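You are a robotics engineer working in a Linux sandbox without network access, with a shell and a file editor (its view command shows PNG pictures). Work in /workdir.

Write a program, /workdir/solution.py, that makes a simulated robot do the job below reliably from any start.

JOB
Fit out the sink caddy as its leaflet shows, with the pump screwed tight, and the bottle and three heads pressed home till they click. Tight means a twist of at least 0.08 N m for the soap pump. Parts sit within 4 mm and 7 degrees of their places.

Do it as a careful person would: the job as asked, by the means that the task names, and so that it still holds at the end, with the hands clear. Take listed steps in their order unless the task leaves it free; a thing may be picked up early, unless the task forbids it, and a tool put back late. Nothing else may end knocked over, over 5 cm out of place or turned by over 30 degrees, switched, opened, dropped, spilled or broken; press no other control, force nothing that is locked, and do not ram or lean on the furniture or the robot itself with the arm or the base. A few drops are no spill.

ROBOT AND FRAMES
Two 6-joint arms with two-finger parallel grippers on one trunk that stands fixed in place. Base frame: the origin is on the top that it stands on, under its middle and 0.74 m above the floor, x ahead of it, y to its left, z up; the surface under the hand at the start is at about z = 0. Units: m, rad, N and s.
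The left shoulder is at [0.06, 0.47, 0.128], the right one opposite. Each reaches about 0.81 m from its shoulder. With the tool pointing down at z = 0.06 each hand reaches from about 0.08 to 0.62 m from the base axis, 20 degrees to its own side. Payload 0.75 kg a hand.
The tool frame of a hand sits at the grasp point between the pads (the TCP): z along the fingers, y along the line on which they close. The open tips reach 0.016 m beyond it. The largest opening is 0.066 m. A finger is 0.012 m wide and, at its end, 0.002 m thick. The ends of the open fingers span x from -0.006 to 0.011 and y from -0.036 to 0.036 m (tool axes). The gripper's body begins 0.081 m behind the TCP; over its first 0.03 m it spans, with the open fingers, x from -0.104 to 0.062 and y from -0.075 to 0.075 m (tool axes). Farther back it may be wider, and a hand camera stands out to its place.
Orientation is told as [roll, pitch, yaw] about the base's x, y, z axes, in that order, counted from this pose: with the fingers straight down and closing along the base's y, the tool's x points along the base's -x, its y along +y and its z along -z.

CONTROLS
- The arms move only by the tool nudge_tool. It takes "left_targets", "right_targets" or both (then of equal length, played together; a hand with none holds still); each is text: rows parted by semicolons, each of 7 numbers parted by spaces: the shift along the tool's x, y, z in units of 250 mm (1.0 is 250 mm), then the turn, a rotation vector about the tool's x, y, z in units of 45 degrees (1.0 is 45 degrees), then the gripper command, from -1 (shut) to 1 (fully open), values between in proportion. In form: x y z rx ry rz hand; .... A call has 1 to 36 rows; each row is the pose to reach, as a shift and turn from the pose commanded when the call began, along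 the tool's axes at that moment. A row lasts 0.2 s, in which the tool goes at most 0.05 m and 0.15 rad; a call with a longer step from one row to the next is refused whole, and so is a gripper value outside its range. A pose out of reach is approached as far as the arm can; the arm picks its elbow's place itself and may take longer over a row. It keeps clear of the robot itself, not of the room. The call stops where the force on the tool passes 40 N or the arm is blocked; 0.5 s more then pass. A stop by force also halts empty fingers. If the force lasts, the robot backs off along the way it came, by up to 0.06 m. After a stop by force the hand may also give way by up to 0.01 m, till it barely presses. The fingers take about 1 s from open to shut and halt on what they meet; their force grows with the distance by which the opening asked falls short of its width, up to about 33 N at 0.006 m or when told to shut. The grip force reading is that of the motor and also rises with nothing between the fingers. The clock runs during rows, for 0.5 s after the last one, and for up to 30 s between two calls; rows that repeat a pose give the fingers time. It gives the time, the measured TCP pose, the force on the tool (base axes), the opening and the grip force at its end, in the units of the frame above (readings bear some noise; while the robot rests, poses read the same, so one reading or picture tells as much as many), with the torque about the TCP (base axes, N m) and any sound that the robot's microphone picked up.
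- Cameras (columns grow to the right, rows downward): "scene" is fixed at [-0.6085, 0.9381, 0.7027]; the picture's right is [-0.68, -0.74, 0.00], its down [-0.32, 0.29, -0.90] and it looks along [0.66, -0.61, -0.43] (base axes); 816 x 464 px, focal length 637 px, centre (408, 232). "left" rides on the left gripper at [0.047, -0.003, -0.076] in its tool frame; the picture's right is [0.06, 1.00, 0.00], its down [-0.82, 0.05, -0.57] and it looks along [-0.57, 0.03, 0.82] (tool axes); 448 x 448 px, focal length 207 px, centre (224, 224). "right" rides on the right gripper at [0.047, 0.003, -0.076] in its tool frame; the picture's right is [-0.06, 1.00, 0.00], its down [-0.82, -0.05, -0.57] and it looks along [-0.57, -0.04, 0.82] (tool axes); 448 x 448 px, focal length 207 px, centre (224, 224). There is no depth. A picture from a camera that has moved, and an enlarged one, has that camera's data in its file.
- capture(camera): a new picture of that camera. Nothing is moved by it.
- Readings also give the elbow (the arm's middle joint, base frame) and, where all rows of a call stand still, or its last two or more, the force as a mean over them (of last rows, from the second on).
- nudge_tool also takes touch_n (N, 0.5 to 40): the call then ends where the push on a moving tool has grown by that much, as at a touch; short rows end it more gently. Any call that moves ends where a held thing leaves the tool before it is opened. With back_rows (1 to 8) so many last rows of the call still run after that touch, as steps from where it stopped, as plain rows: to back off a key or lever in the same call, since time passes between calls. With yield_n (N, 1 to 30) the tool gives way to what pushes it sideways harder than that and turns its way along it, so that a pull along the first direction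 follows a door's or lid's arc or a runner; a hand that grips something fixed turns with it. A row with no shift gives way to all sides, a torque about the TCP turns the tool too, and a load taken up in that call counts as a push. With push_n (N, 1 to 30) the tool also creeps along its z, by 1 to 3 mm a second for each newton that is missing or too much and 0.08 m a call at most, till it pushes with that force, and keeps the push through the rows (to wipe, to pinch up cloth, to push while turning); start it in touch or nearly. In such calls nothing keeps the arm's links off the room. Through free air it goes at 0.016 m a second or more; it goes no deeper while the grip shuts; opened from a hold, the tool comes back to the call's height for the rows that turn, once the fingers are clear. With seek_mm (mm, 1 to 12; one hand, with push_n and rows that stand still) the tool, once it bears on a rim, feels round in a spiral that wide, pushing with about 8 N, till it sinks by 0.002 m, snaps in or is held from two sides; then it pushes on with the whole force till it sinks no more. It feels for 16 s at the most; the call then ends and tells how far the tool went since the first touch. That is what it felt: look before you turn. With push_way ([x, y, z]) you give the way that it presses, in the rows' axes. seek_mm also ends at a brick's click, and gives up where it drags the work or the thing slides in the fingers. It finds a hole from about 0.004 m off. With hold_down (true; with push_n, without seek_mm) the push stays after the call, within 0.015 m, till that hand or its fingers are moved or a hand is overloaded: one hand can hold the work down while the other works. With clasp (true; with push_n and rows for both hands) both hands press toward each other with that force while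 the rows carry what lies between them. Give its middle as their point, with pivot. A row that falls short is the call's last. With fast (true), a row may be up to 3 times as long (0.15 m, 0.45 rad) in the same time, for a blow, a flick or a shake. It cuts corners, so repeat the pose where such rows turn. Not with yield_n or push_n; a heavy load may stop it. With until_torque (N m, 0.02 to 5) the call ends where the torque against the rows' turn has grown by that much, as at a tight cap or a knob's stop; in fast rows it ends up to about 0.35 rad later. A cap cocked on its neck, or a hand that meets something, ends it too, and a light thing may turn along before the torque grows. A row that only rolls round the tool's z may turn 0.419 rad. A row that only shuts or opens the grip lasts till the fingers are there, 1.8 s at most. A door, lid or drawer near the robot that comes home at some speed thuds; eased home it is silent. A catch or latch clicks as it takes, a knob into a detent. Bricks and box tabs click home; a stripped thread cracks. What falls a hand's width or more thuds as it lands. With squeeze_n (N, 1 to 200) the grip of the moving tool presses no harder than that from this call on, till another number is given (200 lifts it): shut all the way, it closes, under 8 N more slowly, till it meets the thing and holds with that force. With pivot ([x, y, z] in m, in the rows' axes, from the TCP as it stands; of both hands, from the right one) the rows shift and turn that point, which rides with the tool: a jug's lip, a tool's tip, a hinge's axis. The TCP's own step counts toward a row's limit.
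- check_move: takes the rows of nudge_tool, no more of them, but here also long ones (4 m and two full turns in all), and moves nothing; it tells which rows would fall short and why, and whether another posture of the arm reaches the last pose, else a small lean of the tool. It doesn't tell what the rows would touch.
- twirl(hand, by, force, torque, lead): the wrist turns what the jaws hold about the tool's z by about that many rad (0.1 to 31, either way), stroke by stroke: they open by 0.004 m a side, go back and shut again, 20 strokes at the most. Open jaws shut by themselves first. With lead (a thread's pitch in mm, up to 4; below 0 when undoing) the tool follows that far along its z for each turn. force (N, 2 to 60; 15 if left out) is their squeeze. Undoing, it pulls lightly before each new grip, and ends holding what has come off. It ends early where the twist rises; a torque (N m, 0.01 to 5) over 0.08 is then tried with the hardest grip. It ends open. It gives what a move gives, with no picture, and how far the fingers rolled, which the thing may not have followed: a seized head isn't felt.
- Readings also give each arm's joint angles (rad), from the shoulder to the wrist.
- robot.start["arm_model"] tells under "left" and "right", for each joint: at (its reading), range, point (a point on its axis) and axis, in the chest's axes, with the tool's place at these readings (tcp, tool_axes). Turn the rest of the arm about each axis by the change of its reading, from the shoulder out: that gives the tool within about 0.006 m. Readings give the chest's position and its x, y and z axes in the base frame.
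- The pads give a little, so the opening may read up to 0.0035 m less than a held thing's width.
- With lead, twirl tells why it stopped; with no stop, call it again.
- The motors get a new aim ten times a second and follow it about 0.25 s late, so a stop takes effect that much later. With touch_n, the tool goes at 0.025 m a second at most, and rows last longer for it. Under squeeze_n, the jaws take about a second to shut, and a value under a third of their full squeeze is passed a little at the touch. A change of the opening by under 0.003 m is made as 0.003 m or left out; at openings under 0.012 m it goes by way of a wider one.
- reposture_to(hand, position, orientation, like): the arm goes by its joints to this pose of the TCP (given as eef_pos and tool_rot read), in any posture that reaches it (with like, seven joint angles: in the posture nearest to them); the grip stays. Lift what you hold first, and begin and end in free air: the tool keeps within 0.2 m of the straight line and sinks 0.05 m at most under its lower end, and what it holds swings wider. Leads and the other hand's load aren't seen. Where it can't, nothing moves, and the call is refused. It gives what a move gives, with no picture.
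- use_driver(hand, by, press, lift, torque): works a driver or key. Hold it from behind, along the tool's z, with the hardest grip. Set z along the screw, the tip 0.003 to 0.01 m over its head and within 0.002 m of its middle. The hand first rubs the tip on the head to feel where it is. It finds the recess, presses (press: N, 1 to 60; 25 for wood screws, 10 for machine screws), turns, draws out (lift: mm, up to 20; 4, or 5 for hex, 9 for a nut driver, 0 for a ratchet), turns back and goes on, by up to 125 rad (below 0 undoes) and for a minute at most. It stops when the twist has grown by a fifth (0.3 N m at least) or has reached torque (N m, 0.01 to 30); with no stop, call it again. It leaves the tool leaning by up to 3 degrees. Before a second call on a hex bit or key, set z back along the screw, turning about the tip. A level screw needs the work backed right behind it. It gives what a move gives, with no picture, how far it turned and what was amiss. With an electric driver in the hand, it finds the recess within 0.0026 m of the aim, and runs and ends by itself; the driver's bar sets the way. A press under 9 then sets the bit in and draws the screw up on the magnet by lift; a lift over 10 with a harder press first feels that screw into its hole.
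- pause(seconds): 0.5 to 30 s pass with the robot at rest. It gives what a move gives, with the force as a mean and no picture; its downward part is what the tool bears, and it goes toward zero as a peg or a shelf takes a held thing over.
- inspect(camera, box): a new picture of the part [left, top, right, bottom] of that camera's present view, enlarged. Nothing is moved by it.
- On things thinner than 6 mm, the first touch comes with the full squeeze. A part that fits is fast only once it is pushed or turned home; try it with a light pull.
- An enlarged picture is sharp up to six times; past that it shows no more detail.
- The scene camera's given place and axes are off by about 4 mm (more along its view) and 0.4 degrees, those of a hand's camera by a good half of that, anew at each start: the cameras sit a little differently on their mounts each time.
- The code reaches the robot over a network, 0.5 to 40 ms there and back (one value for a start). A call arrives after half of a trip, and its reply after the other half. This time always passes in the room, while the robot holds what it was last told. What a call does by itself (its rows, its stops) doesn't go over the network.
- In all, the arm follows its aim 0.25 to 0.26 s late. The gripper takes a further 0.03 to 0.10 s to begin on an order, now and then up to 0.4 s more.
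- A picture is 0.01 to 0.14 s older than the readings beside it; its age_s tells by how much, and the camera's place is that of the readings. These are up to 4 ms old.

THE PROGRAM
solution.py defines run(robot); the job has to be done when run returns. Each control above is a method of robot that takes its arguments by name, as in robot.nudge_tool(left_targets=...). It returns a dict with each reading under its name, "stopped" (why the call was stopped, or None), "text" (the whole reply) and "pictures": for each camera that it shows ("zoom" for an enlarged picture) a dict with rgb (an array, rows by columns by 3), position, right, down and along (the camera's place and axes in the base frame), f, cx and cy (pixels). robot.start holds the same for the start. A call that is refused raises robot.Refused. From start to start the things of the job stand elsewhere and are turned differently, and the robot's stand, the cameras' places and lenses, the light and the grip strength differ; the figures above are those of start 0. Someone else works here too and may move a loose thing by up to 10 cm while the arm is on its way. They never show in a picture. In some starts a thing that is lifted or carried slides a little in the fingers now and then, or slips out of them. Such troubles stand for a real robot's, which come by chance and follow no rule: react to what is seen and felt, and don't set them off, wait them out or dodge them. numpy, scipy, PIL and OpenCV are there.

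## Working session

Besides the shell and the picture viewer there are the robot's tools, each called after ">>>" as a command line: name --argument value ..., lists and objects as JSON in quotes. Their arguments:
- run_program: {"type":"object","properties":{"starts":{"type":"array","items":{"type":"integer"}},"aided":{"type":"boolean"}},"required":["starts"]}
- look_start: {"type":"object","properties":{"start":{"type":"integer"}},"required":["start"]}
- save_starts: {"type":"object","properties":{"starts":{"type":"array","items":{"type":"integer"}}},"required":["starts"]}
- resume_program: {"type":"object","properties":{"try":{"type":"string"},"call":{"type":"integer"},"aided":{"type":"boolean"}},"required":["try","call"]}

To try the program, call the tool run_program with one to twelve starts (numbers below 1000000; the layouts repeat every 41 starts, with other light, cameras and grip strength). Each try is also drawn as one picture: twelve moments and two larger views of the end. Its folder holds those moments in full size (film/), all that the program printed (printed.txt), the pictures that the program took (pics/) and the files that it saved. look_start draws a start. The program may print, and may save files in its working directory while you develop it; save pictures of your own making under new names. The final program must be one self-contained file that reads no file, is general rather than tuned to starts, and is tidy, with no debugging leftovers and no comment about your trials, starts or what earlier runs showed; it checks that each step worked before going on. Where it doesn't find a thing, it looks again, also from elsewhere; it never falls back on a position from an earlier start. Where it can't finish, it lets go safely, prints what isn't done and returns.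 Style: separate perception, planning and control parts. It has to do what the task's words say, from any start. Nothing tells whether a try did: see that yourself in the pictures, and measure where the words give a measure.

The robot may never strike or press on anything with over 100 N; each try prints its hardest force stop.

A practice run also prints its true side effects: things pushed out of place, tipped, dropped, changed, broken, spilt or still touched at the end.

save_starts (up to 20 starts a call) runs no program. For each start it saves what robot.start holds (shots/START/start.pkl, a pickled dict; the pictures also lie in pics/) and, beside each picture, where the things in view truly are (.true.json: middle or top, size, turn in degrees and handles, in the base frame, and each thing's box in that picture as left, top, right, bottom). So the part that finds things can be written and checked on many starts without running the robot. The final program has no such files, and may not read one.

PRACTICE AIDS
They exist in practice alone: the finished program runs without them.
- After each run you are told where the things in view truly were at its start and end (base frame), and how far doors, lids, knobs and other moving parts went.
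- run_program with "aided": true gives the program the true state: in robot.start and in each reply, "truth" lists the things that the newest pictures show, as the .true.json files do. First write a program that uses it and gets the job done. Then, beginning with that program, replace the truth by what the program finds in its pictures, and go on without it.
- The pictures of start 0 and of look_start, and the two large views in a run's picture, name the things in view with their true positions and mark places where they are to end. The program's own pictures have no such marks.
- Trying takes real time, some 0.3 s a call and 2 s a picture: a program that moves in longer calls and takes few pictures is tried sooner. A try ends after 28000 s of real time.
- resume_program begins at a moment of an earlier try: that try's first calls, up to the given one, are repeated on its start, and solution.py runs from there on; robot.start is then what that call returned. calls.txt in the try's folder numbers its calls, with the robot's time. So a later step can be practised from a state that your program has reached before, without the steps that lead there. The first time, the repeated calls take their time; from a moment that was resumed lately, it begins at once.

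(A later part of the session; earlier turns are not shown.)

```bash
cd /workdir && sed -n 1000,1480p solution.py
```

```text
          "yellow": ((0.2, -0.35, 0.1), (0.38, -1.3, -0.3)), "orange": ((0.48, -0.4, -0.3), (0.7, -1.3, -0.4)),
          "red": ((0.5, 0.08, -0.4), (1.4, 0.08, -1.1)), "pink": ((0.48, 0.28, -0.4), (1.5, 0.92, -1.3)),
          "blue": ((0, 0.38, -0.55), (-0.25, 0.7, -1.1)), "sky": ((0.02, 0.2, 0.1), (-0.3, 0.4, -0.8))}
TABLE, EXPLAINED = 0, len(PAINTS)


def paint_map(view):
    """For each 2 x 2 pixels of the picture the number of the nearest paint."""
    small = cv2.resize(view.rgb.astype(np.float32), None, fx=0.5, fy=0.5, interpolation=cv2.INTER_AREA)
    red, green, blue = np.moveaxis(np.log(cv2.GaussianBlur(small, (0, 0), 0.5) + 8), -1, 0)
    colour = np.dstack([red - green, blue - green, green])
    table = (2 * green - red - blue > 0.15) & (np.abs(red - blue) < 0.3) & (green > 4)
    colour -= np.median(colour[table], 0) if table.mean() > 0.04 else np.float32([-0.16, -0.08, 4.95])
    scale = np.float32([1, 1, 0.15])
    gaps = []
    for first, last in np.float32(list(PAINTS.values())) * scale:
        offset, run = colour * scale - first, last - first
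        gaps.append(length(offset - np.clip(offset @ run / (run @ run), 0, 1)[..., None] * run))
    return np.argmin(gaps, 0).astype(np.uint8)


@lru_cache(None)
def painted_skin(shape, paints):
    """Points on a shape, their normals, and what each paint seen there says for it (-1 to 1)."""
    points, normals = shape.skin(shape.radius / (7 if len(shape.pieces) < 3 else 13))
    merits = np.full((len(shape.pieces), len(PAINTS) + 1), -0.5)
    merits[:, TABLE], merits[:, EXPLAINED] = -1, 0
    for merit, names in zip(merits, itertools.cycle(paints)):
        for rank, name in enumerate(names.split()):
            merit[list(PAINTS).index(name)] = 0.5 if rank else 1
    return points - 1.5 * MM * normals, normals, merits[shape.solids.distance(points).argmin(1)]


class Scan:
    """The paints in some views. What is explained (the robot, things found) is struck out."""

    def __init__(self, views):
        self.paints = {view: paint_map(view) for view in views}
        self.ground = {}
        for view, paints in self.paints.items():
            rows, columns = np.indices(np.array(paints.shape) // 2).reshape(2, -1)
            rays = view.rays(4 * np.c_[columns, rows] + 1.5)
            self.ground[view] = view.eye + rays * view.eye[2] / np.maximum(-rays[:, 2:], 0.02)
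            self.strike_out(view, view.station.robot.hide(self.ground[view], view.eye))

    def strike_out(self, view, covered):
        covered = cv2.dilate(covered.reshape(len(self.paints[view]) // 2, -1).astype(np.uint8), np.ones((2, 2)))
        self.paints[view][np.kron(covered, np.ones((2, 2), np.uint8)) > 0] = EXPLAINED

    def explain(self, shape, T, grow=3 * MM):
        solids = shape.solids.placed(T, grow)
        for view in self.facing(apply(T, shape.centre), shape.radius + grow):
            self.strike_out(view, solids.hide(self.ground[view], view.eye))

    def confine(self, edges):
        """Strikes out all that lies beyond the table."""
        for view, ground in self.ground.items():
            self.strike_out(view, ~on_the_table(ground, edges))

    def facing(self, point, radius):
        return [view for view in self.paints if view.holds(view.project(point)[0], -radius / view.pixel_size(point))
                and (point - view.eye) @ view.station.pose[:3, 2] > -radius]

    def showing(self, thing):
        return self.facing(apply(thing.pose, thing.shape.centre), thing.shape.radius / 2)

    def at(self, view, pixels, image=None, outside=EXPLAINED):
        image = self.paints[view] if image is None else image
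        cells = (np.clip(pixels, 0, view.size - 1) / 2).astype(int)
        return np.where(view.holds(pixels, 0), image[cells[..., 1], cells[..., 0]], outside)

    def table_span(self, points):
        """The first point of each of these rows of points that shows the table."""
        paints = np.concatenate([self.at(view, view.project(points)[0]) for view in self.paints], 1)
        table = np.sum(paints == TABLE, 1) > 0.33 * np.sum(paints != EXPLAINED, 1) + 3
        return points[np.convolve(table, np.ones(5), "same") > 2.5, 0]

    def table_edges(self):
        least = SMALLEST_TABLE
        x = self.table_span(grid(np.arange(-0.2, 0.8, 0.005), np.arange(-0.5, 0.5, 0.02), 0))[:, 0]
        y = self.table_span(grid(np.arange(0.17, 0.45, 0.01), np.arange(-0.85, 0.85, 0.005), 0).swapaxes(0, 1))[:, 1]
        return Edges(x.min(initial=least.near), x.max(initial=least.far),
                     y.min(initial=least.right), y.max(initial=least.left))

    def score(self, thing, poses):
        """How much of the pictures speaks for the thing at each of the poses, and how much speaks at all."""
        points, normals, merits = painted_skin(thing.shape, thing.paints)
        placed = apply(poses, points)
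        normals = normals @ np.swapaxes(poses[:, :3, :3], 1, 2)
        total, weight = np.zeros((2, len(poses)))
        for view in self.facing(placed[0].mean(0), thing.shape.radius):
            paints = self.at(view, view.project(placed)[0])
            sight = view.eye - placed
            share = np.maximum(np.sum(sight * normals, -1), 0) / np.maximum(length(sight), 0.05) ** 3
            total += np.sum(share * merits[np.arange(len(points)), paints], 1)
            weight += np.sum(share * np.where(paints == EXPLAINED, 0.1 * view.holds(view.project(placed)[0]), 1), 1)
        return total, weight + 1e-9

    def likeness(self, thing, T):
        return np.divide(*self.score(thing, T[None]))[0]

    def evidence(self, thing, T):
        """How much of the thing shows its own paints at this pose, summed over the places seen from."""
        points, _, merits = painted_skin(thing.shape, thing.paints)
        placed, shares = apply(T, points), {}
        for view in self.facing(placed.mean(0), 0):
            share = merits[np.arange(len(points)), self.at(view, view.project(placed)[0])].mean()
            shares[view.station] = max(share, shares.get(view.station, 0))
        return sum(shares.values())

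    def seeds(self, thing, piece, height, edges):
        """Places on the table where most views show the main paint of a piece at this height."""
        points = grid(np.arange(edges.near, edges.far, 5 * MM), np.arange(edges.right, edges.left, 5 * MM), height)
        paint = list(PAINTS).index(thing.paints[piece % len(thing.paints)].split()[0])
        paints = np.array([self.at(view, view.project(points)[0]) for view in self.paints])
        votes = np.float32(np.sum(paints == paint, 0) / (np.sum(paints != EXPLAINED, 0) + 1.0))
        size = thing.shape.solids.radii[piece] / (5 * MM)
        votes = cv2.GaussianBlur(votes, (0, 0), 0.3 * size)
        peaks = np.argwhere((votes == cv2.dilate(votes, np.ones((9, 9)))) & (votes > max(0.05, 0.45 * votes.max())))
        return [points[i, j] for i, j in sorted(peaks, key=lambda peak: -votes[tuple(peak)])[:3]]

    def climb(self, thing, heart, poses):
        """Moves each of the poses to where it scores best; returns the best few with their scores."""
        step = thing.shape.radius / 4
        for keep in (99, 16, 10, 6, 6, 6, 6):
            moves = [shift(*step * way) for way in np.array([(0, 0), (1, 0), (-1, 0), (0, 1), (0, -1)])]
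            tries = np.array(moves)[:, None] @ poses
            if keep <= 10:
                turn = [0, 0, 0, 0, 0, 1.2 * step / thing.shape.radius]
                turned = [[nudged(T @ shift(*heart), way * np.array(turn)) @ shift(*-heart) for T in poses] for way in (1, -1)]
                tries = np.concatenate([tries, turned])
            scores = self.score(thing, tries.reshape(-1, 4, 4))[0].reshape(len(tries), -1)
            order = np.argsort(-scores.max(0))[:keep]
            poses, scores = tries[scores.argmax(0)[order], order], scores.max(0)[order]
            step *= 0.7
        return poses, scores

    def search(self, thing, edges, blockers):
        """The thing's pose on the table, or None."""
        shape, found = thing.shape, []
        piece = int(np.argmax([np.ptp(cloud, axis=0).prod() for cloud in shape.clouds]))
        heart = shape.solids.centres[piece]
        for rest in thing.kind.rests + thing.kind.spills * thing.sought:
            centred = shift(*-apply(rest, heart)[:2]) @ rest
            turned = spin(2, np.arange(0, 360 / thing.kind.repeats(rest), 15) * DEG) @ centred
            for seed in self.seeds(thing, piece, apply(rest, heart)[2], edges):
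                poses, scores = self.climb(thing, heart, shift(*seed[:2]) @ turned)
                found.append((scores[0], poses[0]))
        found.sort(key=lambda entry: -entry[0])
        starts = [T for score, T in found[:3] if score > 0.4 * found[0][0]]
        starts += [end_for_end(shape, T) for T in starts if thing.kind.repeats(T) == 1]
        rated = [self.rate(thing, T, blockers, found[0][0]) for T in starts]
        merit, T = max(rated, key=lambda entry: entry[0], default=(0, None))
        return T if merit else None

    def rate(self, thing, T, blockers, top):
        """Fits a thing near T. Returns how well it fits there (0 if it won't do) and its pose. top is
        the best score of any pose."""
        shape, views = thing.shape, self.facing(apply(T, thing.shape.centre), 0)
        guess = refit(shape, T, views, blockers, 0.15 * shape.radius)
        (score,), (weight,) = self.score(thing, guess.pose[None])
        likeness, centre = score / weight, apply(guess.pose, shape.centre)[None]
        if likeness < 0.25 or guess.support < 0.4 or self.evidence(thing, guess.pose) < 0.35 \
                or any(solids.distance(centre).min() < 0.5 * MM for solids in blockers):
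            return 0, T
        telltale = refit(thing.kind.telltale, guess.pose, views, blockers, 1 * MM).support if thing.kind.telltale else 0
        return likeness + guess.support + score / top + telltale, guess.pose


def grid(x, y, z):
    return np.stack(np.broadcast_arrays(x[:, None], y, float(z)), -1)


def on_the_table(points, edges):
    x, y = points[..., 0], points[..., 1]
    return np.min([x - edges.near, edges.far - x, y - edges.right, edges.left - y], 0) > 8 * MM


def end_for_end(shape, T):
    middle = apply(T, shape.centre)
    return shift(*middle) @ spin(2, np.pi) @ shift(*-middle) @ T


def refit(shape, T, views, blockers, reach, loose=None):
    """Fits a shape that rests on the table within reach of T."""
    guess = Guess(shape, T, on_table(reach, reach / shape.radius))
    fit([guess], views, narrowing(reach), blockers, loose)
    return guess


def narrowing(reach):
    return np.geomspace(max(reach, 2.5 * MM), 1.5 * MM, 3 + (reach > 5 * MM))


# ======================================================================================
# Perception: finding a fallen thing in any pose
# ======================================================================================

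class Hunt:
    """The edges around a point that none of the known things accounts for. Each pixel holds its
    edge's strength and twice its direction as a complex number, so that clutter cancels out."""

    def __init__(self, scan, point, known, blockers):
        self.scan, self.point, self.blockers, self.random = scan, point, blockers, np.random.default_rng(0)
        self.grid = point * [1, 1, 0] + np.mgrid[-100:101:8, -100:101:8, 8:165:8].reshape(3, -1).T * MM
        self.views = sorted(scan.facing(point, 0), key=lambda view: -np.mean(view.shows(self.grid[::50])))[:10]
        self.fields = [self.strange_edges(view, known) for view in self.views]

    def strange_edges(self, view, known):
        image = view.contrast(0.9)
        field = np.sum((cv2.Sobel(image, -1, 1, 0) + 1j * cv2.Sobel(image, -1, 0, 1)) ** 2, -1) / 64
        field /= np.abs(field) + 9
        strange = np.ones(field.shape, np.uint8)
        for shape, T in known:
            points = apply(T, shape.outline(T, view.eye, 1.5 * MM)[0])
            pixels = view.project(points[view.shows(points, self.blockers)])[0].round().astype(int)
            strange[pixels[:, 1], pixels[:, 0]] = 0
        field *= cv2.erode(strange, np.ones((5, 5)))
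        return np.float32(np.dstack([field.real, field.imag]))

    def blurred(self, fields, width):
        return [cv2.GaussianBlur(field, (0, 0), width / view.pixel_size(self.point))
                for view, field in zip(self.views, fields)]

    def likely_places(self, thing):
        """Where the thing's middle may be: outside the known things, where the views show its paints."""
        merits = painted_skin(thing.shape, thing.paints)[2].max(0).astype(np.float32)
        images = [cv2.dilate(merits[paint_map(view)], np.ones((3, 3))).repeat(2, 0).repeat(2, 1) for view in self.views]
        votes = sum(lookup(image, view.project(self.grid)[0]) for view, image in zip(self.views, self.blurred(images, 3 * MM)))
        votes /= 1 + sum(view.holds(view.project(self.grid)[0]) for view in self.views)
        votes[self.blockers[0].distance(self.grid).min(1) < -4 * MM] = -1
        return self.grid[np.argsort(-votes)[:min(2500, np.sum(votes > 0.5 * votes.max()))]]

    def best_place(self, shape, R, places, fields, spacing):
        """The shape, turned by R, at that of the places where the edges agree best: the score and the pose."""
        middle, total = places.mean(0), np.zeros(len(places))
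        T = pose(R, middle) @ shift(*-shape.centre)
        for view, field in zip(self.views, fields):
            points, ways = shape.outline(T, view.eye, spacing)
            along = view.project(apply(T, points + 1e-4 * ways))[0] - view.project(apply(T, points))[0]
            doubled = -np.square(unit(along) @ [1, 1j])
            values = lookup(field, view.project(places[:, None] - middle + apply(T, points))[0])
            total += values[..., 0] @ doubled.real + values[..., 1] @ doubled.imag
        return total.max(), shift(*places[np.argmax(total)] - middle) @ T

    def improve(self, shape, T, width, fields):
        """The best of some random poses near T, with its score."""
        places = apply(T, shape.centre) + self.random.normal(0, 1.3 * width, (60, 3))
        turns = self.random.normal(0, 1.5 * width / shape.radius, (14, 3))
        return max((self.best_place(shape, rotation_of(turn) @ T[:3, :3], places, fields, shape.radius / 10)
                    for turn in turns), key=lambda entry: entry[0])

    def candidates(self, shape, places):
        """A few poses that agree well with the strange edges, found from coarse to fine."""
        fields = self.blurred(self.fields, min(4 * MM, shape.radius / 9))
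        found = [self.best_place(shape, R, places, fields, shape.radius / 5)
                 for R in Rotation.random(500, self.random).as_matrix()]
        for keep, width in ((50, 3 * MM), (20, 2 * MM), (10, 1.2 * MM)):
            fields = self.blurred(self.fields, width)
            found = [self.improve(shape, T, width, fields) for _, T in sorted(found, key=lambda entry: -entry[0])[:keep]]
        return [T for _, T in found]

    def find(self, thing):
        """The thing's pose, or None."""
        shape, places = thing.shape, self.likely_places(thing)
        guesses = [fit_freely(shape, T, self.views, self.blockers, 4 * MM)
                   for T in (self.candidates(shape, places) if len(places) else ())]
        for guess in sorted(guesses, key=lambda guess: -guess.support * guess.seen):
            whole = sum(np.sum(view.shows(apply(guess.pose, shape.outline(guess.pose, view.eye, 3 * MM)[0])))
                        for view in self.views) * 3 * MM
            if guess.support > 0.7 and guess.seen > max(0.5 * whole, 0.3) and self.scan.likeness(thing, guess.pose) > 0.4:
                return guess.pose
        return None


def fit_freely(shape, T, views, blockers, reach):
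    guess = Guess(shape, T, certainty(reach, reach / shape.radius))
    fit([guess], views, narrowing(reach), blockers)
    return guess


# ======================================================================================
# Perception: the model of the table
# ======================================================================================

SEARCH_ORDER = ("leaflet", "block", "first divider", "second divider", "bottle", "blue pad", "yellow pad",
                "red pad", "cup head", "cup handle", "dish head", "pump", "dish handle", "pump head")


def levelled(T):
    return shift(*T[:2, 3]) @ spin(2, np.arctan2(T[1, 0], T[0, 0]))


def fit_rider(shape, T, views, blockers, reach):
    """Fits a shape that stands loosely in another."""
    guess = Guess(shape, T, certainty(reach / 3, 2 * DEG), shape.centre * [1, 1, 0.3])
    fit([guess], views, narrowing(reach), blockers)
    return guess


class World:
    """Where the table ends and where each thing is; a thing in a hand or lost has no pose."""

    def __init__(self):
        self.things = kit()
        self.caddy, self.block = self.things["caddy"], self.things["block"]
        self.parts = [thing for thing in self.things.values() if thing.parent]
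        self.edges = None

    def present(self, *without):
        return [thing for thing in self.things.values() if thing.pose is not None and thing not in without]

    def loose(self):
        return [part for part in self.parts if part.pose is not None and part.rider_of is None]

    def latching(self, part):
        """The parts up to this one that click home, the most likely to be loose first: what has not
        clicked or stands high, then the bottle, which every twist of the pump works on, then the latest."""
        due = [other for other in self.parts[:self.parts.index(part) + 1] if other.fastening == "click"]
        return sorted(due[:1] + due[:0:-1], key=lambda other: other.fast and self.misfit(other)[0] < 2.5 * MM)

    def layout(self, *without):
        return {thing: thing.pose for thing in self.present(*without)}

    def solids(self, *without):
        placed = [thing.shape.solids.placed(thing.pose, 0.7 * MM) for thing in self.present(*without)]
        return [Solids.joined(placed)] if placed else []

    def put(self, thing, T):
        """Notes a thing's new pose; what stands in it goes along."""
        for rider in self.present():
            if rider.rider_of is thing and thing.pose is not None:
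                self.put(rider, T @ inverse(thing.pose) @ rider.pose)
        thing.pose = T

    def planned(self, part):
        """Where the parts before this one will be when its turn has come."""
        poses = {self.caddy: self.caddy.pose}
        for earlier in self.parts[:self.parts.index(part)]:
            poses[earlier] = poses[earlier.parent] @ earlier.seat
        return poses

    def seat_of(self, part):
        """The part's pose when fitted: on its parent, and turned as the caddy is."""
        seat = part.parent.pose @ part.seat
        ahead = (inverse(seat) @ self.caddy.pose)[:2, 0]
        return seat @ spin(2, np.arctan2(ahead[1], ahead[0]))

    def nearest_seat(self, part, T):
        """Of the part's poses when fitted, the one that is turned most like T."""
        seats = self.seat_of(part) @ part.kind.symmetries
        return seats[np.argmax(np.trace(inverse(T) @ seats, axis1=1, axis2=2))]

    def misfit(self, part):
        """How far the part is off its seat: upward, sideways and in angle."""
        off = inverse(self.nearest_seat(part, part.pose)) @ part.pose
        away = apply(off, part.shape.centre) - part.shape.centre
        angle = angle_between(off[:3, 2], UP) if part.kind.turns == ROUND else length(vector_of(off[:3, :3]))
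        return away[2], length(away[:2]), angle

    def sits_right(self, part):
        """Whether the part is on its seat. What has clicked cannot be far off, however it looks."""
        height, aside, angle = self.misfit(part)
        slack = 1.0 if not part.fastening else 2.0 if part.fastening == "click" else 1.5
        return (part.fast or not part.fastening) and abs(height) < 2 * MM * slack \
            and aside < 3.2 * MM * slack and angle < 5.5 * DEG * slack

    def ready_to_fasten(self, part):
        """Whether the part stands so near its seat that it can be clicked or screwed home."""
        height, aside, angle = self.misfit(part)
        return bool(part.fastening) and height < 9 * MM and aside < 6 * MM and angle < 10 * DEG

    def refine(self, thing, views, blockers, reach):
        """A guess of the thing's pose near the known one."""
        method = fit_rider if thing.rider_of else fit_freely if thing.perched else refit
        return method(thing.shape, thing.pose, views, blockers, reach)

    def find_over_seat(self, part, views, blockers):
        """The best guess of a part that stands anywhere between its seat and its entry."""
        sunk = self.misfit(part)[0]
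        seated = fit_rider(part.shape, self.nearest_seat(part, part.pose), views, blockers, 4 * MM)
        best = fit_rider(part.shape, part.pose, views, blockers, 5 * MM)
        for height in np.arange(0, part.entry + 4 * MM, 7 * MM):
            if max(best.support, seated.support) < 0.8:
                guess = fit_rider(part.shape, raised(part.pose, height - sunk), views, blockers, 7 * MM)
                best = max(best, guess, key=lambda guess: guess.support)
        return best if best.support > seated.support + 0.03 else seated

    def confirm(self, thing, scan):
        """Whether the scan shows the thing about where it was; refines its pose."""
        views, blockers = scan.showing(thing), self.solids(thing)
        if thing.parent and thing.rider_of is thing.parent:
            guess = self.find_over_seat(thing, views, blockers)
        else:
            guess = self.refine(thing, views, blockers, 5 * MM)
        there = guess.support > 0.6 or guess.support > 0.45 and scan.likeness(thing, guess.pose) > 0.5
        if there:
            self.put(thing, guess.pose)
        return there

    def follow_caddy(self, scan, overviews):
        """Finds the caddy anew, near where it was."""
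        last = self.caddy.pose
        yaws = np.arctan2(last[1, 0], last[0, 0]) + np.arange(-12, 13) * 4 * DEG
        matches = [match_caddy(views[0], last[:2, 3], (0.13, 0.13), yaws) for views in overviews]
        for merit, near in sorted(matches, key=lambda match: -match[0])[:5]:
            if merit > 0.05:
                self.put(self.caddy, near)
                if self.confirm(self.caddy, scan):
                    return
        self.put(self.caddy, last)
        raise Trouble("the caddy was not found again")

    def found_in(self, thing, carrier, T, scan):
        thing.pose, thing.rider_of = T, carrier
        if not self.confirm(thing, scan):
            thing.pose = thing.rider_of = None
        return thing.pose is not None

    def hunt(self, thing, scan):
        """Looks for a thing in any pose, around where it was lost and around the caddy."""
        known = [(other.shape, other.pose) for other in self.present()]
        for point in (thing.last, *apply(self.caddy.pose, np.array([[-0.08, 0, 0], [0.08, 0, 0]]))):
            if thing.pose is None and scan.facing(point, 0):
                thing.pose = Hunt(scan, np.r_[point[:2], RIM], known, self.solids()).find(thing)
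        thing.perched = thing.pose is not None

    def seek(self, thing, scan, thorough):
        """Looks for a thing in the packing block, if it came in it, on the table and, if it is its
        turn, in its seat and, if thorough, anywhere."""
        thing.rider_of, thing.perched = None, False
        if thing.packed is None or self.block.pose is None \
                or not self.found_in(thing, self.block, self.block.pose @ thing.packed, scan):
            thing.pose, thing.sought = scan.search(thing, self.edges, self.solids()), True
        if thing.pose is None and thing is next(part for part in self.parts if not part.fitted):
            if not self.found_in(thing, thing.parent, self.seat_of(thing), scan) and thorough and thing.last is not None:
                self.hunt(thing, scan)
        if thing.pose is not None:
            thing.fast &= thing.rider_of is thing.parent
            scan.explain(thing.shape, thing.pose)

    def scan_of(self, overviews):
        """The scan of these overviews, in which the caddy has been found."""
        scan = Scan([view for group in overviews for view in group[1:]])
        self.edges = self.edges or scan.table_edges()
        scan.confine(self.edges)
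        if not self.confirm(self.caddy, scan):
            self.follow_caddy(scan, overviews)
        return scan

    def review(self, overviews):
        """Counts those parts as not fitted that now stand high in their seats or lie on the table."""
        scan = self.scan_of(overviews)
        for thing in self.present():
            scan.explain(thing.shape, thing.pose)
        for part in self.parts:
            guess = self.find_over_seat(part, scan.showing(part), self.solids(part))
            T = guess.pose if guess.support > 0.6 else scan.search(part, self.edges, self.solids())
            if T is not None and (guess.support <= 0.6 or T[2, 3] > part.pose[2, 3] + 4 * MM):
                self.put(part, T)
                part.rider_of = part.parent if guess.support > 0.6 else None
                part.fitted = part.fast = False

    def take_stock(self, overviews, held, thorough):
        """Confirms what was known and searches for the rest. Returns what was not found; that
        stays in the model where it was last seen."""
        scan = self.scan_of(overviews)
        loose = [thing for thing in map(self.things.get, SEARCH_ORDER) if not thing.fitted and thing not in held]
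        lost = {thing: (thing.pose, thing.rider_of) for thing in loose
                if thing.pose is None or not self.confirm(thing, scan)}
        for thing in lost:
            if thing.pose is not None:
                thing.pose, thing.last = None, apply(thing.pose, thing.shape.centre)
        for thing in self.present():
            scan.explain(thing.shape, thing.pose)
        for thing in lost:
            self.seek(thing, scan, thorough)
        missing = [thing for thing in lost if thing.pose is None]
        for thing in missing:
            thing.pose, thing.rider_of = lost[thing]
        return missing
```

```bash
cd /workdir && sed -n 1481,1950p solution.py
```

```text
# ======================================================================================
# Planning: free space, paths and viewpoints
# ======================================================================================

PARKED = np.array([0.0, -0.35, 1.6, 0.0, 1.85, 0.0])
JOINT_COST = np.array([1.2, 1.2, 1.0, 0.6, 0.6, 0.5])
HAND_BALLS = np.array([[0, 0, -5, 42], [0, 0, -45, 62], [0, 50, -82, 38], [0, -50, -82, 38],
                       [40, 0, -83, 30], [-60, 0, -118, 42], [-98, 0, -118, 40], [-8, 0, -120, 45],
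                       [-8, 0, -165, 45], [0, 0, -200, 45]]) * MM


@lru_cache(None)
def skin_of(shape, spacing):
    return shape.skin(spacing)[0]


@lru_cache(None)
def hand_points(gap, spacing):
    finger = skin_of(FINGER, spacing)
    return np.vstack([apply(T, finger) for T in finger_poses(np.eye(4), gap)])


def arm_balls(arm, q):
    """Centres and radii of balls around the upper arm (4), the forearm (4) and the hand."""
    upper, fore, _, tool = arm.links(q)
    along = np.outer([0.0, 0.09, 0.18, 0.27], UP)
    centres = np.concatenate([apply(upper, along), apply(fore, along), apply(tool, HAND_BALLS[:, :3])], -2)
    return centres, np.r_[[0.07] * 4, [0.055] * 4, HAND_BALLS[:, 3]]


def ball_gaps(first, second):
    (a, a_radii), (b, b_radii) = first, second
    return length(a[..., :, None, :] - b[..., None, :, :]) - a_radii[:, None] - b_radii


class Terrain:
    """A height map of the table with everything on it. Without edges the table is unexplored."""
    CELL, CORNER, SIZE = 2 * MM, np.array([-0.4, -0.9]), np.array([650, 900])

    def __init__(self, placed, edges):
        _, far, right, left = edges or SMALLEST_TABLE
        x, y = np.meshgrid(*(self.CORNER[i] + self.CELL * np.arange(self.SIZE[i]) for i in (0, 1)),
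                           indexing="ij", sparse=True)
        self.heights = np.where((x > far) | (y < right - 0.025), 0.9, 0.22 * (y > left + 0.02)).astype(np.float32)
        if edges is None:
            self.heights = np.maximum(self.heights, np.clip(2 * (x - 0.33), 0.14, 0.28)).astype(np.float32)
        for shape, T in placed:
            for cloud, planes in zip(shape.clouds, shape.solids.placed(T, MM).pieces()):
                self.draw(apply(T, cloud), planes)
        self.grown = {}

    def cells(self, points):
        return np.clip(((points[..., :2] - self.CORNER) / self.CELL + 0.5).astype(int), 0, self.SIZE - 1)

    def draw(self, cloud, planes):
        low, high = self.cells(cloud.min(0) - 2 * MM), self.cells(cloud.max(0) + 2 * MM) + 1
        x, y = (self.CORNER[i] + self.CELL * np.arange(low[i], high[i]) for i in (0, 1))
        top = np.full((len(x), len(y)), np.inf)
        bottom = -top
        for a, b, c, d in planes:
            level = -(a * x[:, None] + b * y + d) / (c if abs(c) > 1e-6 else 1e-6)
            if c > -1e-6:
                top = np.minimum(top, level)
            else:
                bottom = np.maximum(bottom, level)
        patch = self.heights[low[0]:high[0], low[1]:high[1]]
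        patch[...] = np.maximum(patch, np.where(top > bottom, top - MM, 0))

    def height(self, points, margin):
        """The greatest height within margin of each point."""
        size = 2 * int(margin / self.CELL + 0.25) + 1
        if size not in self.grown:
            self.grown[size] = cv2.dilate(self.heights, cv2.getStructuringElement(cv2.MORPH_ELLIPSE, (size, size)))
        cells = self.cells(points)
        return self.grown[size][cells[..., 0], cells[..., 1]]

    def clears(self, poses, points, margin):
        """For each of the poses, whether the points that it carries keep the margin."""
        free = np.ones(len(poses), bool)
        for some in np.array_split(np.arange(len(poses)), len(poses) * len(points) // 100000 + 1):
            placed = apply(poses[some], points)
            free[some] = np.all(placed[..., 2] > self.height(placed, margin) + margin, axis=-1)
        return free


class Space:
    """The room in which one arm may move, with its fingers this far apart and perhaps a load
    (its shape and its pose in the tool frame). other holds the balls around the other arm."""

    def __init__(self, arm, terrain, other=None, gap=OPEN, load=None):
        self.arm, self.terrain, self.other, self.gap, self.load = arm, terrain, other, round(gap, 3), load

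    def with_gap(self, gap):
        return Space(self.arm, self.terrain, self.other, gap, self.load)

    def spares_robot(self, q, margin):
        centres, radii = arm_balls(self.arm, q)
        free = ball_gaps((centres[:, :4], radii[:4]), (centres[:, 8:], radii[8:])).min((1, 2)) > 0.01
        from_foot = np.min(length(centres[:, 8:] - apply(self.arm.base, -0.12 * UP)) - radii[8:], 1)
        free &= from_foot > min(16 * margin, 0.14)
        if self.other is not None:
            free &= ball_gaps((centres, radii), self.other).min((1, 2)) > 0.02
        return free

    def fits_arm(self, q, margin):
        upper, fore = self.arm.links(q)[:2]
        return self.terrain.clears(fore, skin_of(FOREARM, 30 * MM), max(margin, 14 * MM)) \
            & self.terrain.clears(upper, UPPER_ARM.points[4:], 6 * MM)

    def fits_hand(self, q, margin):
        spacing, tool = 6 * MM if margin < 6 * MM else 14 * MM, self.arm.tool(q)
        free = self.terrain.clears(tool, hand_points(self.gap, spacing), margin)
        free[free] = self.terrain.clears(tool[free], skin_of(PALM, 14 * MM), max(margin, 6 * MM))
        if self.load:
            free[free] = self.terrain.clears(tool[free], apply(self.load[1], skin_of(self.load[0], spacing)), margin)
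        return free

    def allows(self, q, margin):
        free = self.spares_robot(q, margin)
        for check in (self.fits_hand, self.fits_arm):
            free[free] = check(q[free], margin)
        return free

    def escape(self, start):
        """A short way from a cramped posture to a free one, on which nothing gets worse."""
        for shoulder, elbow in ((-1, 0), (-0.5, -0.5), (0, -1), (0.4, -1), (1, -1.6)):
            way = start + 0.02 * np.arange(20)[:, None] * [0, shoulder, elbow, 0, 0, 0]
            free = np.array([check(way, 4 * MM) for check in (self.spares_robot, self.fits_hand, self.fits_arm)])
            end = np.argmax(free.all(0))
            if free[:, end].all() and free[free[:, 0], :end].all() and (free[2, 0] or shoulder >= 0):
                return way[:end + 1]
        raise Trouble("the arm is hemmed in")

    def passable(self, waypoints, margin):
        """Whether the way is free; the margin may be narrower close to its two ends."""
        q = densely(waypoints, 0.025)
        tips = self.arm.tool(q)[:, :3, 3]
        near = np.minimum(*(np.maximum(length(tips - tips[i]), 0.3 * length(q - q[i])) for i in (0, -1))) < 0.04
        return all(self.allows(some, keep).all() for some, keep in (
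            (q[~near][::5], margin), (q[~near], margin), (q[near], min(margin, 4 * MM))))

    def exits(self, q):
        """Postures to go by on leaving or reaching q: lifted by the shoulder, or straight up."""
        tools = np.array([raised(self.arm.tool(q), height) for height in (0.04, 0.09)])
        above, room = self.arm.solve(self.arm.within_reach(tools, tools[:, :3, 3], 0.3))
        return [lifted(q, by) for by in (0.0, 0.08, 0.18, 0.32, 0.5)] + list(above[(room > 0) & (travel(above - q) < 1)])

    def path(self, start, goal):
        """Waypoints from start to goal: straight if possible, else lifted, else by a detour."""
        *escape, start = self.escape(start)
        firsts, lasts = self.exits(start), self.exits(goal)
        ways = [[start, first, last, goal] for first in firsts for last in lasts]
        chance = np.random.default_rng(0)
        for _ in range(150):
            middle = start + (goal - start) * chance.uniform(0, 1, 6)
            middle[1:3] += (PARKED[1:3] - middle[1:3]) * chance.uniform(0.2, 1.1)
            ways.append([start, chance.choice(firsts[1:]), middle, chance.choice(lasts[1:]), goal])
        ways.sort(key=lambda way: travel(np.diff(way, axis=0)).sum())
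        for margin, way in itertools.product((16 * MM, 9 * MM, 5 * MM), ways):
            if self.passable(way, margin):
                return densely([*escape, *way], 0.02)
        raise Trouble("there is no free way for the arm")


def lifted(q, by):
    return q - by * np.array([0, 1, 0, 0, 0, 0])


def travel(change):
    return length(change * JOINT_COST)


def densely(waypoints, step):
    waypoints = np.array(waypoints)
    along = np.r_[0, np.cumsum(travel(np.diff(waypoints, axis=0)) + 1e-9)]
    at = np.union1d(np.linspace(0, along[-1], int(along[-1] / step) + 2), along)
    return np.stack([np.interp(at, along, column) for column in waypoints.T], -1)


def viewpoints(space, point, distances, tilts, margin=20 * MM):
    """Postures that show the point in the part of the hand camera's picture that the fingers
    leave free, with their camera poses. tilts are angles of sight from the vertical."""
    quarter = np.arange(12) * 30 * DEG
    heading, tilt, roll, distance = np.array([
        (h, t, r, d) for t in tilts for h in (quarter if t else [0.0]) for r in quarter for d in distances]).T
    sight = spin(2, heading) @ spin(1, tilt) @ spin(2, roll) @ DOWNWARD
    tools = sight @ spin(1, 8 * DEG)
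    tools[:, :3, 3] = point - sight[:, :3, 2] * distance[:, None] - tools[:, :3, :3] @ space.arm.mount[:3, 3]
    q, room = space.arm.solve(tools)
    q, tools = q[room > 0.1], tools[room > 0.1]
    free = space.allows(q, margin)
    return q[free], tools[free] @ space.arm.mount


def best_view(space, q_now, points, blockers, beside=None):
    """A posture that shows the points from the side, past the blockers. beside is the place of
    another camera whose line of sight should be crossed."""
    centre = points.mean(0)
    q, cameras = viewpoints(space, centre, (0.2, 0.27, 0.35, 0.45, 0.56), np.array([25, 45, 60, 72]) * DEG)
    if not len(q):
        raise Trouble("there is no place to look from")
    eyes, which = np.unique(cameras[:, :3, 3].round(4), axis=0, return_inverse=True)
    sight = unit(eyes - centre)
    merit = 3 * np.array([1 - blockers.hide(points, eye).mean() for eye in eyes]) \
        - 1.5 * length(eyes - centre) - np.abs(sight[:, 2] - 0.55)
    if beside is not None:
        merit += length(np.cross(sight, unit(beside - centre)))
    return q[np.argmax(merit[which] - 0.12 * travel(q - q_now))]


# ======================================================================================
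# Planning: which hand takes a part how, and where it changes its grip on the way
# ======================================================================================

REGRASP_COST = 1.2


@dataclass
class Stance:
    """A hand's pose at a part that rests at `place`; upward tells the way in and out (see Kinematics.backed)."""
    side: str
    hold: Hold
    tool: np.ndarray
    place: np.ndarray
    upward: float
    cost: float


class Stances:
    """The best stance for each of some places and each of some (side, hold) options."""

    def __init__(self, spaces, options, places, symmetries, lift, lean_cost, slant=0.55):
        self.options, self.places = options, np.array(places)
        self.cost = np.full((len(places), len(options)), np.inf)
        self.choices = {}
        for k, (side, hold) in enumerate(options):
            turned = self.places[:, None] @ symmetries
            costs, upward = rate_stances(spaces[side], hold, turned @ hold.tool, lift, lean_cost, slant)
            best = np.arange(len(places)), costs.argmin(1)
            self.cost[:, k] = costs[best] + hold.cost
            self.choices[k] = turned[best], upward[best]

    def stance(self, place, option):
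        (side, hold), (turned, upward) = self.options[option], self.choices[option]
        return Stance(side, hold, turned[place] @ hold.tool, turned[place], upward[place], self.cost[place, option])


def rate_stances(space, hold, tools, lift, lean_cost, slant):
    """The cost of each tool pose (infinite where it won't do) and the best way in to it. slant is
    how much the closing line may rise."""
    size, tools = tools.shape[:-2], tools.reshape(-1, 4, 4)
    cost, upward = np.full(len(tools), np.inf), np.zeros(len(tools))
    space = space.with_gap(hold.gap)
    left = np.flatnonzero((tools[:, 2, 2] < -0.3) & (np.abs(tools[:, 2, 1]) < slant))
    q, room = space.arm.solve(tools[left])
    above = raised(tools[left], lift)
    good = np.minimum(room, space.arm.solve(space.arm.within_reach(above, above[:, :3, 3], 3 * DEG))[1]) > 0.03
    room = np.minimum(room, space.arm.solve(above)[1])
    good[good] = space.allows(q[good], 1.5 * MM)
    left, q, room = left[good], q[good], room[good]
    plain = lean_cost * np.arccos(np.minimum(-tools[left, 2, 2], 1)) ** 2 + 2 * np.maximum(0.25 - room, 0) \
        + 0.5 * ~space.allows(q, 3.5 * MM) + 0.2 * ~space.allows(q, 8 * MM) \
        + 0.06 * q[:, 3] ** 2 + 0.15 * np.maximum(q[:, 1], 0) ** 2 + 2 * np.abs(tools[left, 2, 1]) \
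        + 1.2 * np.maximum(0.75 - q[:, 2] + space.arm.crook, 0)
    for way in (0.0, 0.5, 1.0):
        good = np.isinf(cost[left])
        for distance, margin in ((HOVER, 5 * MM), (45 * MM, 2 * MM), (20 * MM, 1.5 * MM)):
            there, room = space.arm.solve(space.arm.backed(tools[left[good]], distance, way))
            good[good] = (room > 0.02) & (np.abs(there - q[good]).max(1) < 1.0) & space.allows(there, margin)
        cost[left[good]], upward[left[good]] = plain[good] + 0.4 * way, way
    return cost.reshape(size), upward.reshape(size)


def open_spots(terrain):
    """Spots of open table, the roomiest and most central first."""
    spots = np.array([(x, y, 0) for x in np.arange(0.1, 0.52, 0.035) for y in np.arange(-0.42, 0.43, 0.035)])
    room = sum(terrain.height(spots, margin) < 3 * MM for margin in (44 * MM, 60 * MM, 80 * MM))
    chosen = []
    for k in np.argsort(np.abs(spots[:, 1]) + np.abs(spots[:, 0] - 0.25) - room):
        if room[k] and all(length(spots[k] - other) > 0.09 for other in chosen):
            chosen.append(spots[k])
    return chosen


def free_places(terrain, kind):
    """Poses in which a part may be set down on open table, and what each costs."""
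    places, costs, chosen = [], [], open_spots(terrain)
    for rest, cost in [(rest, 0.0) for rest in kind.rests[:kind.stable]] + [(rest, 1.0) for rest in kind.spills]:
        rest = shift(*-apply(rest, kind.shape.centre)[:2]) @ rest
        yaws = np.arange(0, 360 / kind.repeats(rest), 30) * DEG
        places += [shift(*spot) @ spin(2, yaw) @ rest for spot in chosen[:16] for yaw in yaws]
        costs += [cost] * (len(places) - len(costs))
    places = np.array(places).reshape(-1, 4, 4)
    free = terrain.clears(raised(places, 20 * MM), skin_of(kind.shape, 14 * MM), 15 * MM)
    return places[free], np.array(costs)[free]


def crowding(first, second):
    """What it costs that the hands come close in two holds on the same part; infinite if they might touch."""
    palm, fingers = PALM.solids.placed(first.tool), Solids.joined([FINGER.solids.placed(T) for T in finger_poses(first.tool, first.gap)])
    points = apply(second.tool, np.vstack([hand_points(round(second.gap, 3), 6 * MM), skin_of(PALM, 14 * MM)]))
    gap = palm.distance(points).min()
    return 60 * max(55 * MM - gap, 0) if gap > 20 * MM and fingers.distance(points).min() > 4 * MM else np.inf


class Route:
    """Plans a part's way to its seat. spaces: the room for each arm without the part itself."""

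    def __init__(self, spaces, part, seat, shunned):
        self.spaces, self.part, self.kind, self.shunned = spaces, part, part.kind, shunned
        self.options = [(side, hold) for side in SIDES for hold in self.kind.holds]
        self.seat = seat

    @cached_property
    def finishes(self):
        return self.at_seat(self.options)

    def at_seat(self, options):
        return Stances(self.spaces, options, [self.seat], self.kind.symmetries, self.part.entry - 2 * MM, 0.8)

    def penalty(self, purpose, options):
        return np.array([self.shunned.get((purpose, side, hold), 0.0) for side, hold in options])

    def whim(self, purpose, count):
        """Random costs for some places, so that a step that has failed is tried elsewhere."""
        weight = self.penalty(purpose, self.options).sum()
        return np.random.default_rng(int(10 * weight)).uniform(0, 2 * weight, (count, 1))

    @cached_property
    def starts(self):
        return Stances(self.spaces, self.options, [self.part.pose], self.kind.symmetries, self.part.depth, 0.25)

    def blocked(self):
        return not np.isfinite(self.starts.cost).any()

    def from_rest(self):
        """The stance in which to pick the part up where it is now."""
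        costs = self.starts.cost[0] + self.penalty("pick", self.options)
        return self.starts.stance(0, self.onward(self.options, costs, self.finishes)[0])

    def aside(self, options, costs):
        """Which of the options is best for setting the part down on open table, and the stance there."""
        usable = np.flatnonzero(np.isfinite(costs))
        cost, index, _, stance = self.by_table([options[k] for k in usable], costs[usable])
        if not np.isfinite(cost):
            raise Trouble(f"there is no room for the {self.part.name}")
        return usable[index], stance()

    def from_hand(self, side, hold):
        """Where to take the part that is held thus: ("seat", stance), ("table", stance) or
        ("hand", (giver's stance, taker's stance))."""
        options = [(side, hold)]
        return self.onward(options, np.zeros(1), self.at_seat(options))[1:]

    def for_turning(self):
        """A stance from straight above from which the hand can turn the seated part all round."""
        hold = min(self.kind.holds, key=lambda hold: hold.tool[2, 2])
        hold = Hold(shift(z=3 * MM) @ hold.tool, hold.width)
        place = shift(*self.part.pose[:2, 3], self.seat[2, 3] + 5 * MM)
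        stances = Stances(self.spaces, [(side, hold) for side in SIDES], [place], self.kind.symmetries, 0.0, 0.0)
        costs = stances.cost[0] + self.penalty("turn", stances.options)
        for k, side in enumerate(SIDES):
            space = self.spaces[side].with_gap(OPEN)
            costs[k] += 5 * np.mean(~space.allows(space.arm.solve(place @ self.kind.symmetries @ hold.tool)[0], 2 * MM))
        if not np.isfinite(costs.min()):
            raise Trouble(f"no hand can reach the {self.part.name} from above")
        return stances.stance(0, np.argmin(costs))

    def roll_span(self, side, q):
        """Between which rolls of the wrist, on either side of the present one, the hand is free."""
        rolls = np.linspace(-2.8, 2.8, 57)
        free = self.spaces[side].with_gap(OPEN).allows(np.c_[np.tile(q[:5], (len(rolls), 1)), rolls], 2 * MM)
        blocked = rolls[~free]
        low, high = blocked[blocked < q[5]].max(initial=-2.9) + 0.1, blocked[blocked >= q[5]].min(initial=2.9) - 0.1
        if high - low < 0.5:
            raise Trouble(f"there is no room to turn the {self.part.name}")
        return low, high

    def in_place(self, purpose, holds):
        """The best stance, with one of these holds, at the part that stands in its parent, or None."""
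        options = [(side, hold) for side in SIDES for hold in holds]
        stances = Stances(self.spaces, options, [self.part.pose], self.kind.symmetries, 0.0, 0.8)
        costs = stances.cost[0] + self.penalty(purpose, options)
        return stances.stance(0, np.argmin(costs)) if np.isfinite(costs.min()) else None

    def onward(self, options, costs, finishes):
        """The best of the options that have these costs so far, and its next destination."""
        direct = costs + finishes.cost[0] + self.penalty("seat", options)
        first = int(np.argmin(direct))
        plans = [(direct[first], first, "seat", lambda: finishes.stance(0, first))]
        usable = np.flatnonzero(np.isfinite(costs))
        if len(usable) and direct[first] > costs.min() + REGRASP_COST + self.finishes.cost.min():
            change = self.by_table if self.kind.stable else self.by_hand
            cost, index, purpose, stance = change([options[k] for k in usable], costs[usable])
            plans.append((cost, usable[index], purpose, stance))
        cost, index, purpose, stance = min(plans, key=lambda plan: plan[0])
        if not np.isfinite(cost):
            raise Trouble(f"no way was found to bring the {self.part.name} to its place")
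        return index, purpose, stance()

    def remaining(self):
        return self.finishes.cost[0] + self.penalty("seat", self.options)

    @cached_property
    def places(self):
        return free_places(self.spaces["left"].terrain, self.kind)

    def on_table(self, options):
        places, costs = self.places
        stances = Stances(self.spaces, options, places, self.kind.symmetries, 8 * MM, 0.25)
        stances.cost += costs[:, None] / 2
        return stances

    def by_table(self, options, costs):
        if not len(self.places[0]):
            return np.inf, 0, "table", None
        first = self.on_table(options)
        so_far = costs + first.cost + self.penalty("table", options) + self.whim("table", len(first.cost)) + REGRASP_COST
        last = np.flatnonzero(np.isfinite(self.remaining()))
        ahead = (self.on_table([self.options[k] for k in last]).cost + self.remaining()[last]).min(1, initial=np.inf)
        if (so_far + ahead[:, None]).min() > costs.min() + 2 * REGRASP_COST + 2.0:
            steps = self.on_table(self.options).cost
            for _ in range(3):
                in_hand = (steps + ahead[:, None]).min(0) + REGRASP_COST
                ahead = np.minimum(ahead, (steps + in_hand).min(1))
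        place, index = np.unravel_index(np.argmin(so_far + ahead[:, None]), so_far.shape)
        return so_far[place, index] + ahead[place], index, "table", lambda: first.stance(place, index)

    def by_hand(self, options, costs):
        """The best handover. A plate that is held by its edges is tilted for it; where the taker
        can't finish, it may pass the plate back."""
        by_edges = options[0][1].width > 10 * MM
        places = np.array([shift(x, y, z) @ spin(2, yaw * DEG) @ spin(1, tilt * DEG) @ spin(0, lean * DEG)
                           for x, y, z in ((0.26, 0, 0.17), (0.2, 0, 0.21), (0.32, 0, 0.22))
                           for yaw in range(0, 360, 30) for lean in (-25, 0, 25) for tilt in ((-45, 45) if by_edges else (0,))])
        unturned, remaining = np.eye(4)[None], self.remaining()
        if by_edges:
            remaining = np.minimum(remaining, remaining.min() + 3 * REGRASP_COST)
        takers = [(side, Hold(S @ hold.tool, hold.width), cost) for (side, hold), cost in zip(self.options, remaining)
                  for S in self.kind.symmetries if np.isfinite(cost) and hold.width < 10 * MM]
        giving = Stances(self.spaces, options, places, unturned, 0.0, 0.2, 0.85)
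        taking = Stances(self.spaces, [taker[:2] for taker in takers], places, unturned, 0.0, 0.2, 0.85)
        giving.cost += self.whim("hand", len(places))
        total = (costs + giving.cost)[:, :, None] + (taking.cost + [taker[2] for taker in takers])[:, None] + REGRASP_COST
        for (i, (side, hold)), (j, (other, taken, _)) in itertools.product(enumerate(options), enumerate(takers)):
            if np.isfinite(total[:, i, j]).any():
                total[:, i, j] += np.inf if side == other else crowding(hold, taken)
        for flat in np.argsort(total, axis=None)[:200]:
            place, i, j = np.unravel_index(flat, total.shape)
            pair = giving.stance(place, i), taking.stance(place, j)
            if np.isfinite(total[place, i, j]) and self.can_meet(*pair):
                return total[place, i, j], i, "hand", lambda: pair
        return np.inf, 0, "hand", None

    def can_meet(self, giving, taking):
        """Whether the taker can come straight at the giver from a distance, with the arms well apart."""
        giver, taker = self.spaces[giving.side].arm, self.spaces[taking.side].arm
        q, room = taker.solve(np.array([taking.tool, taker.backed(taking.tool, 2 * HOVER, 0)]))
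        near, far = ball_gaps(arm_balls(giver, giver.solve(giving.tool)[0]), arm_balls(taker, q))
        return not giving.upward + taking.upward and room.min() > 0.02 and self.spaces[taking.side].allows(q, 20 * MM).all() \
            and min(near[:8].min(), near[:, :8].min(), far.min()) > 0.03


# ======================================================================================
# Control: the two arms, their grippers and the cameras
# ======================================================================================

DEADBAND = np.array([0.8, 0.8, 1, 2, 2, 4]) * 1e-3
```

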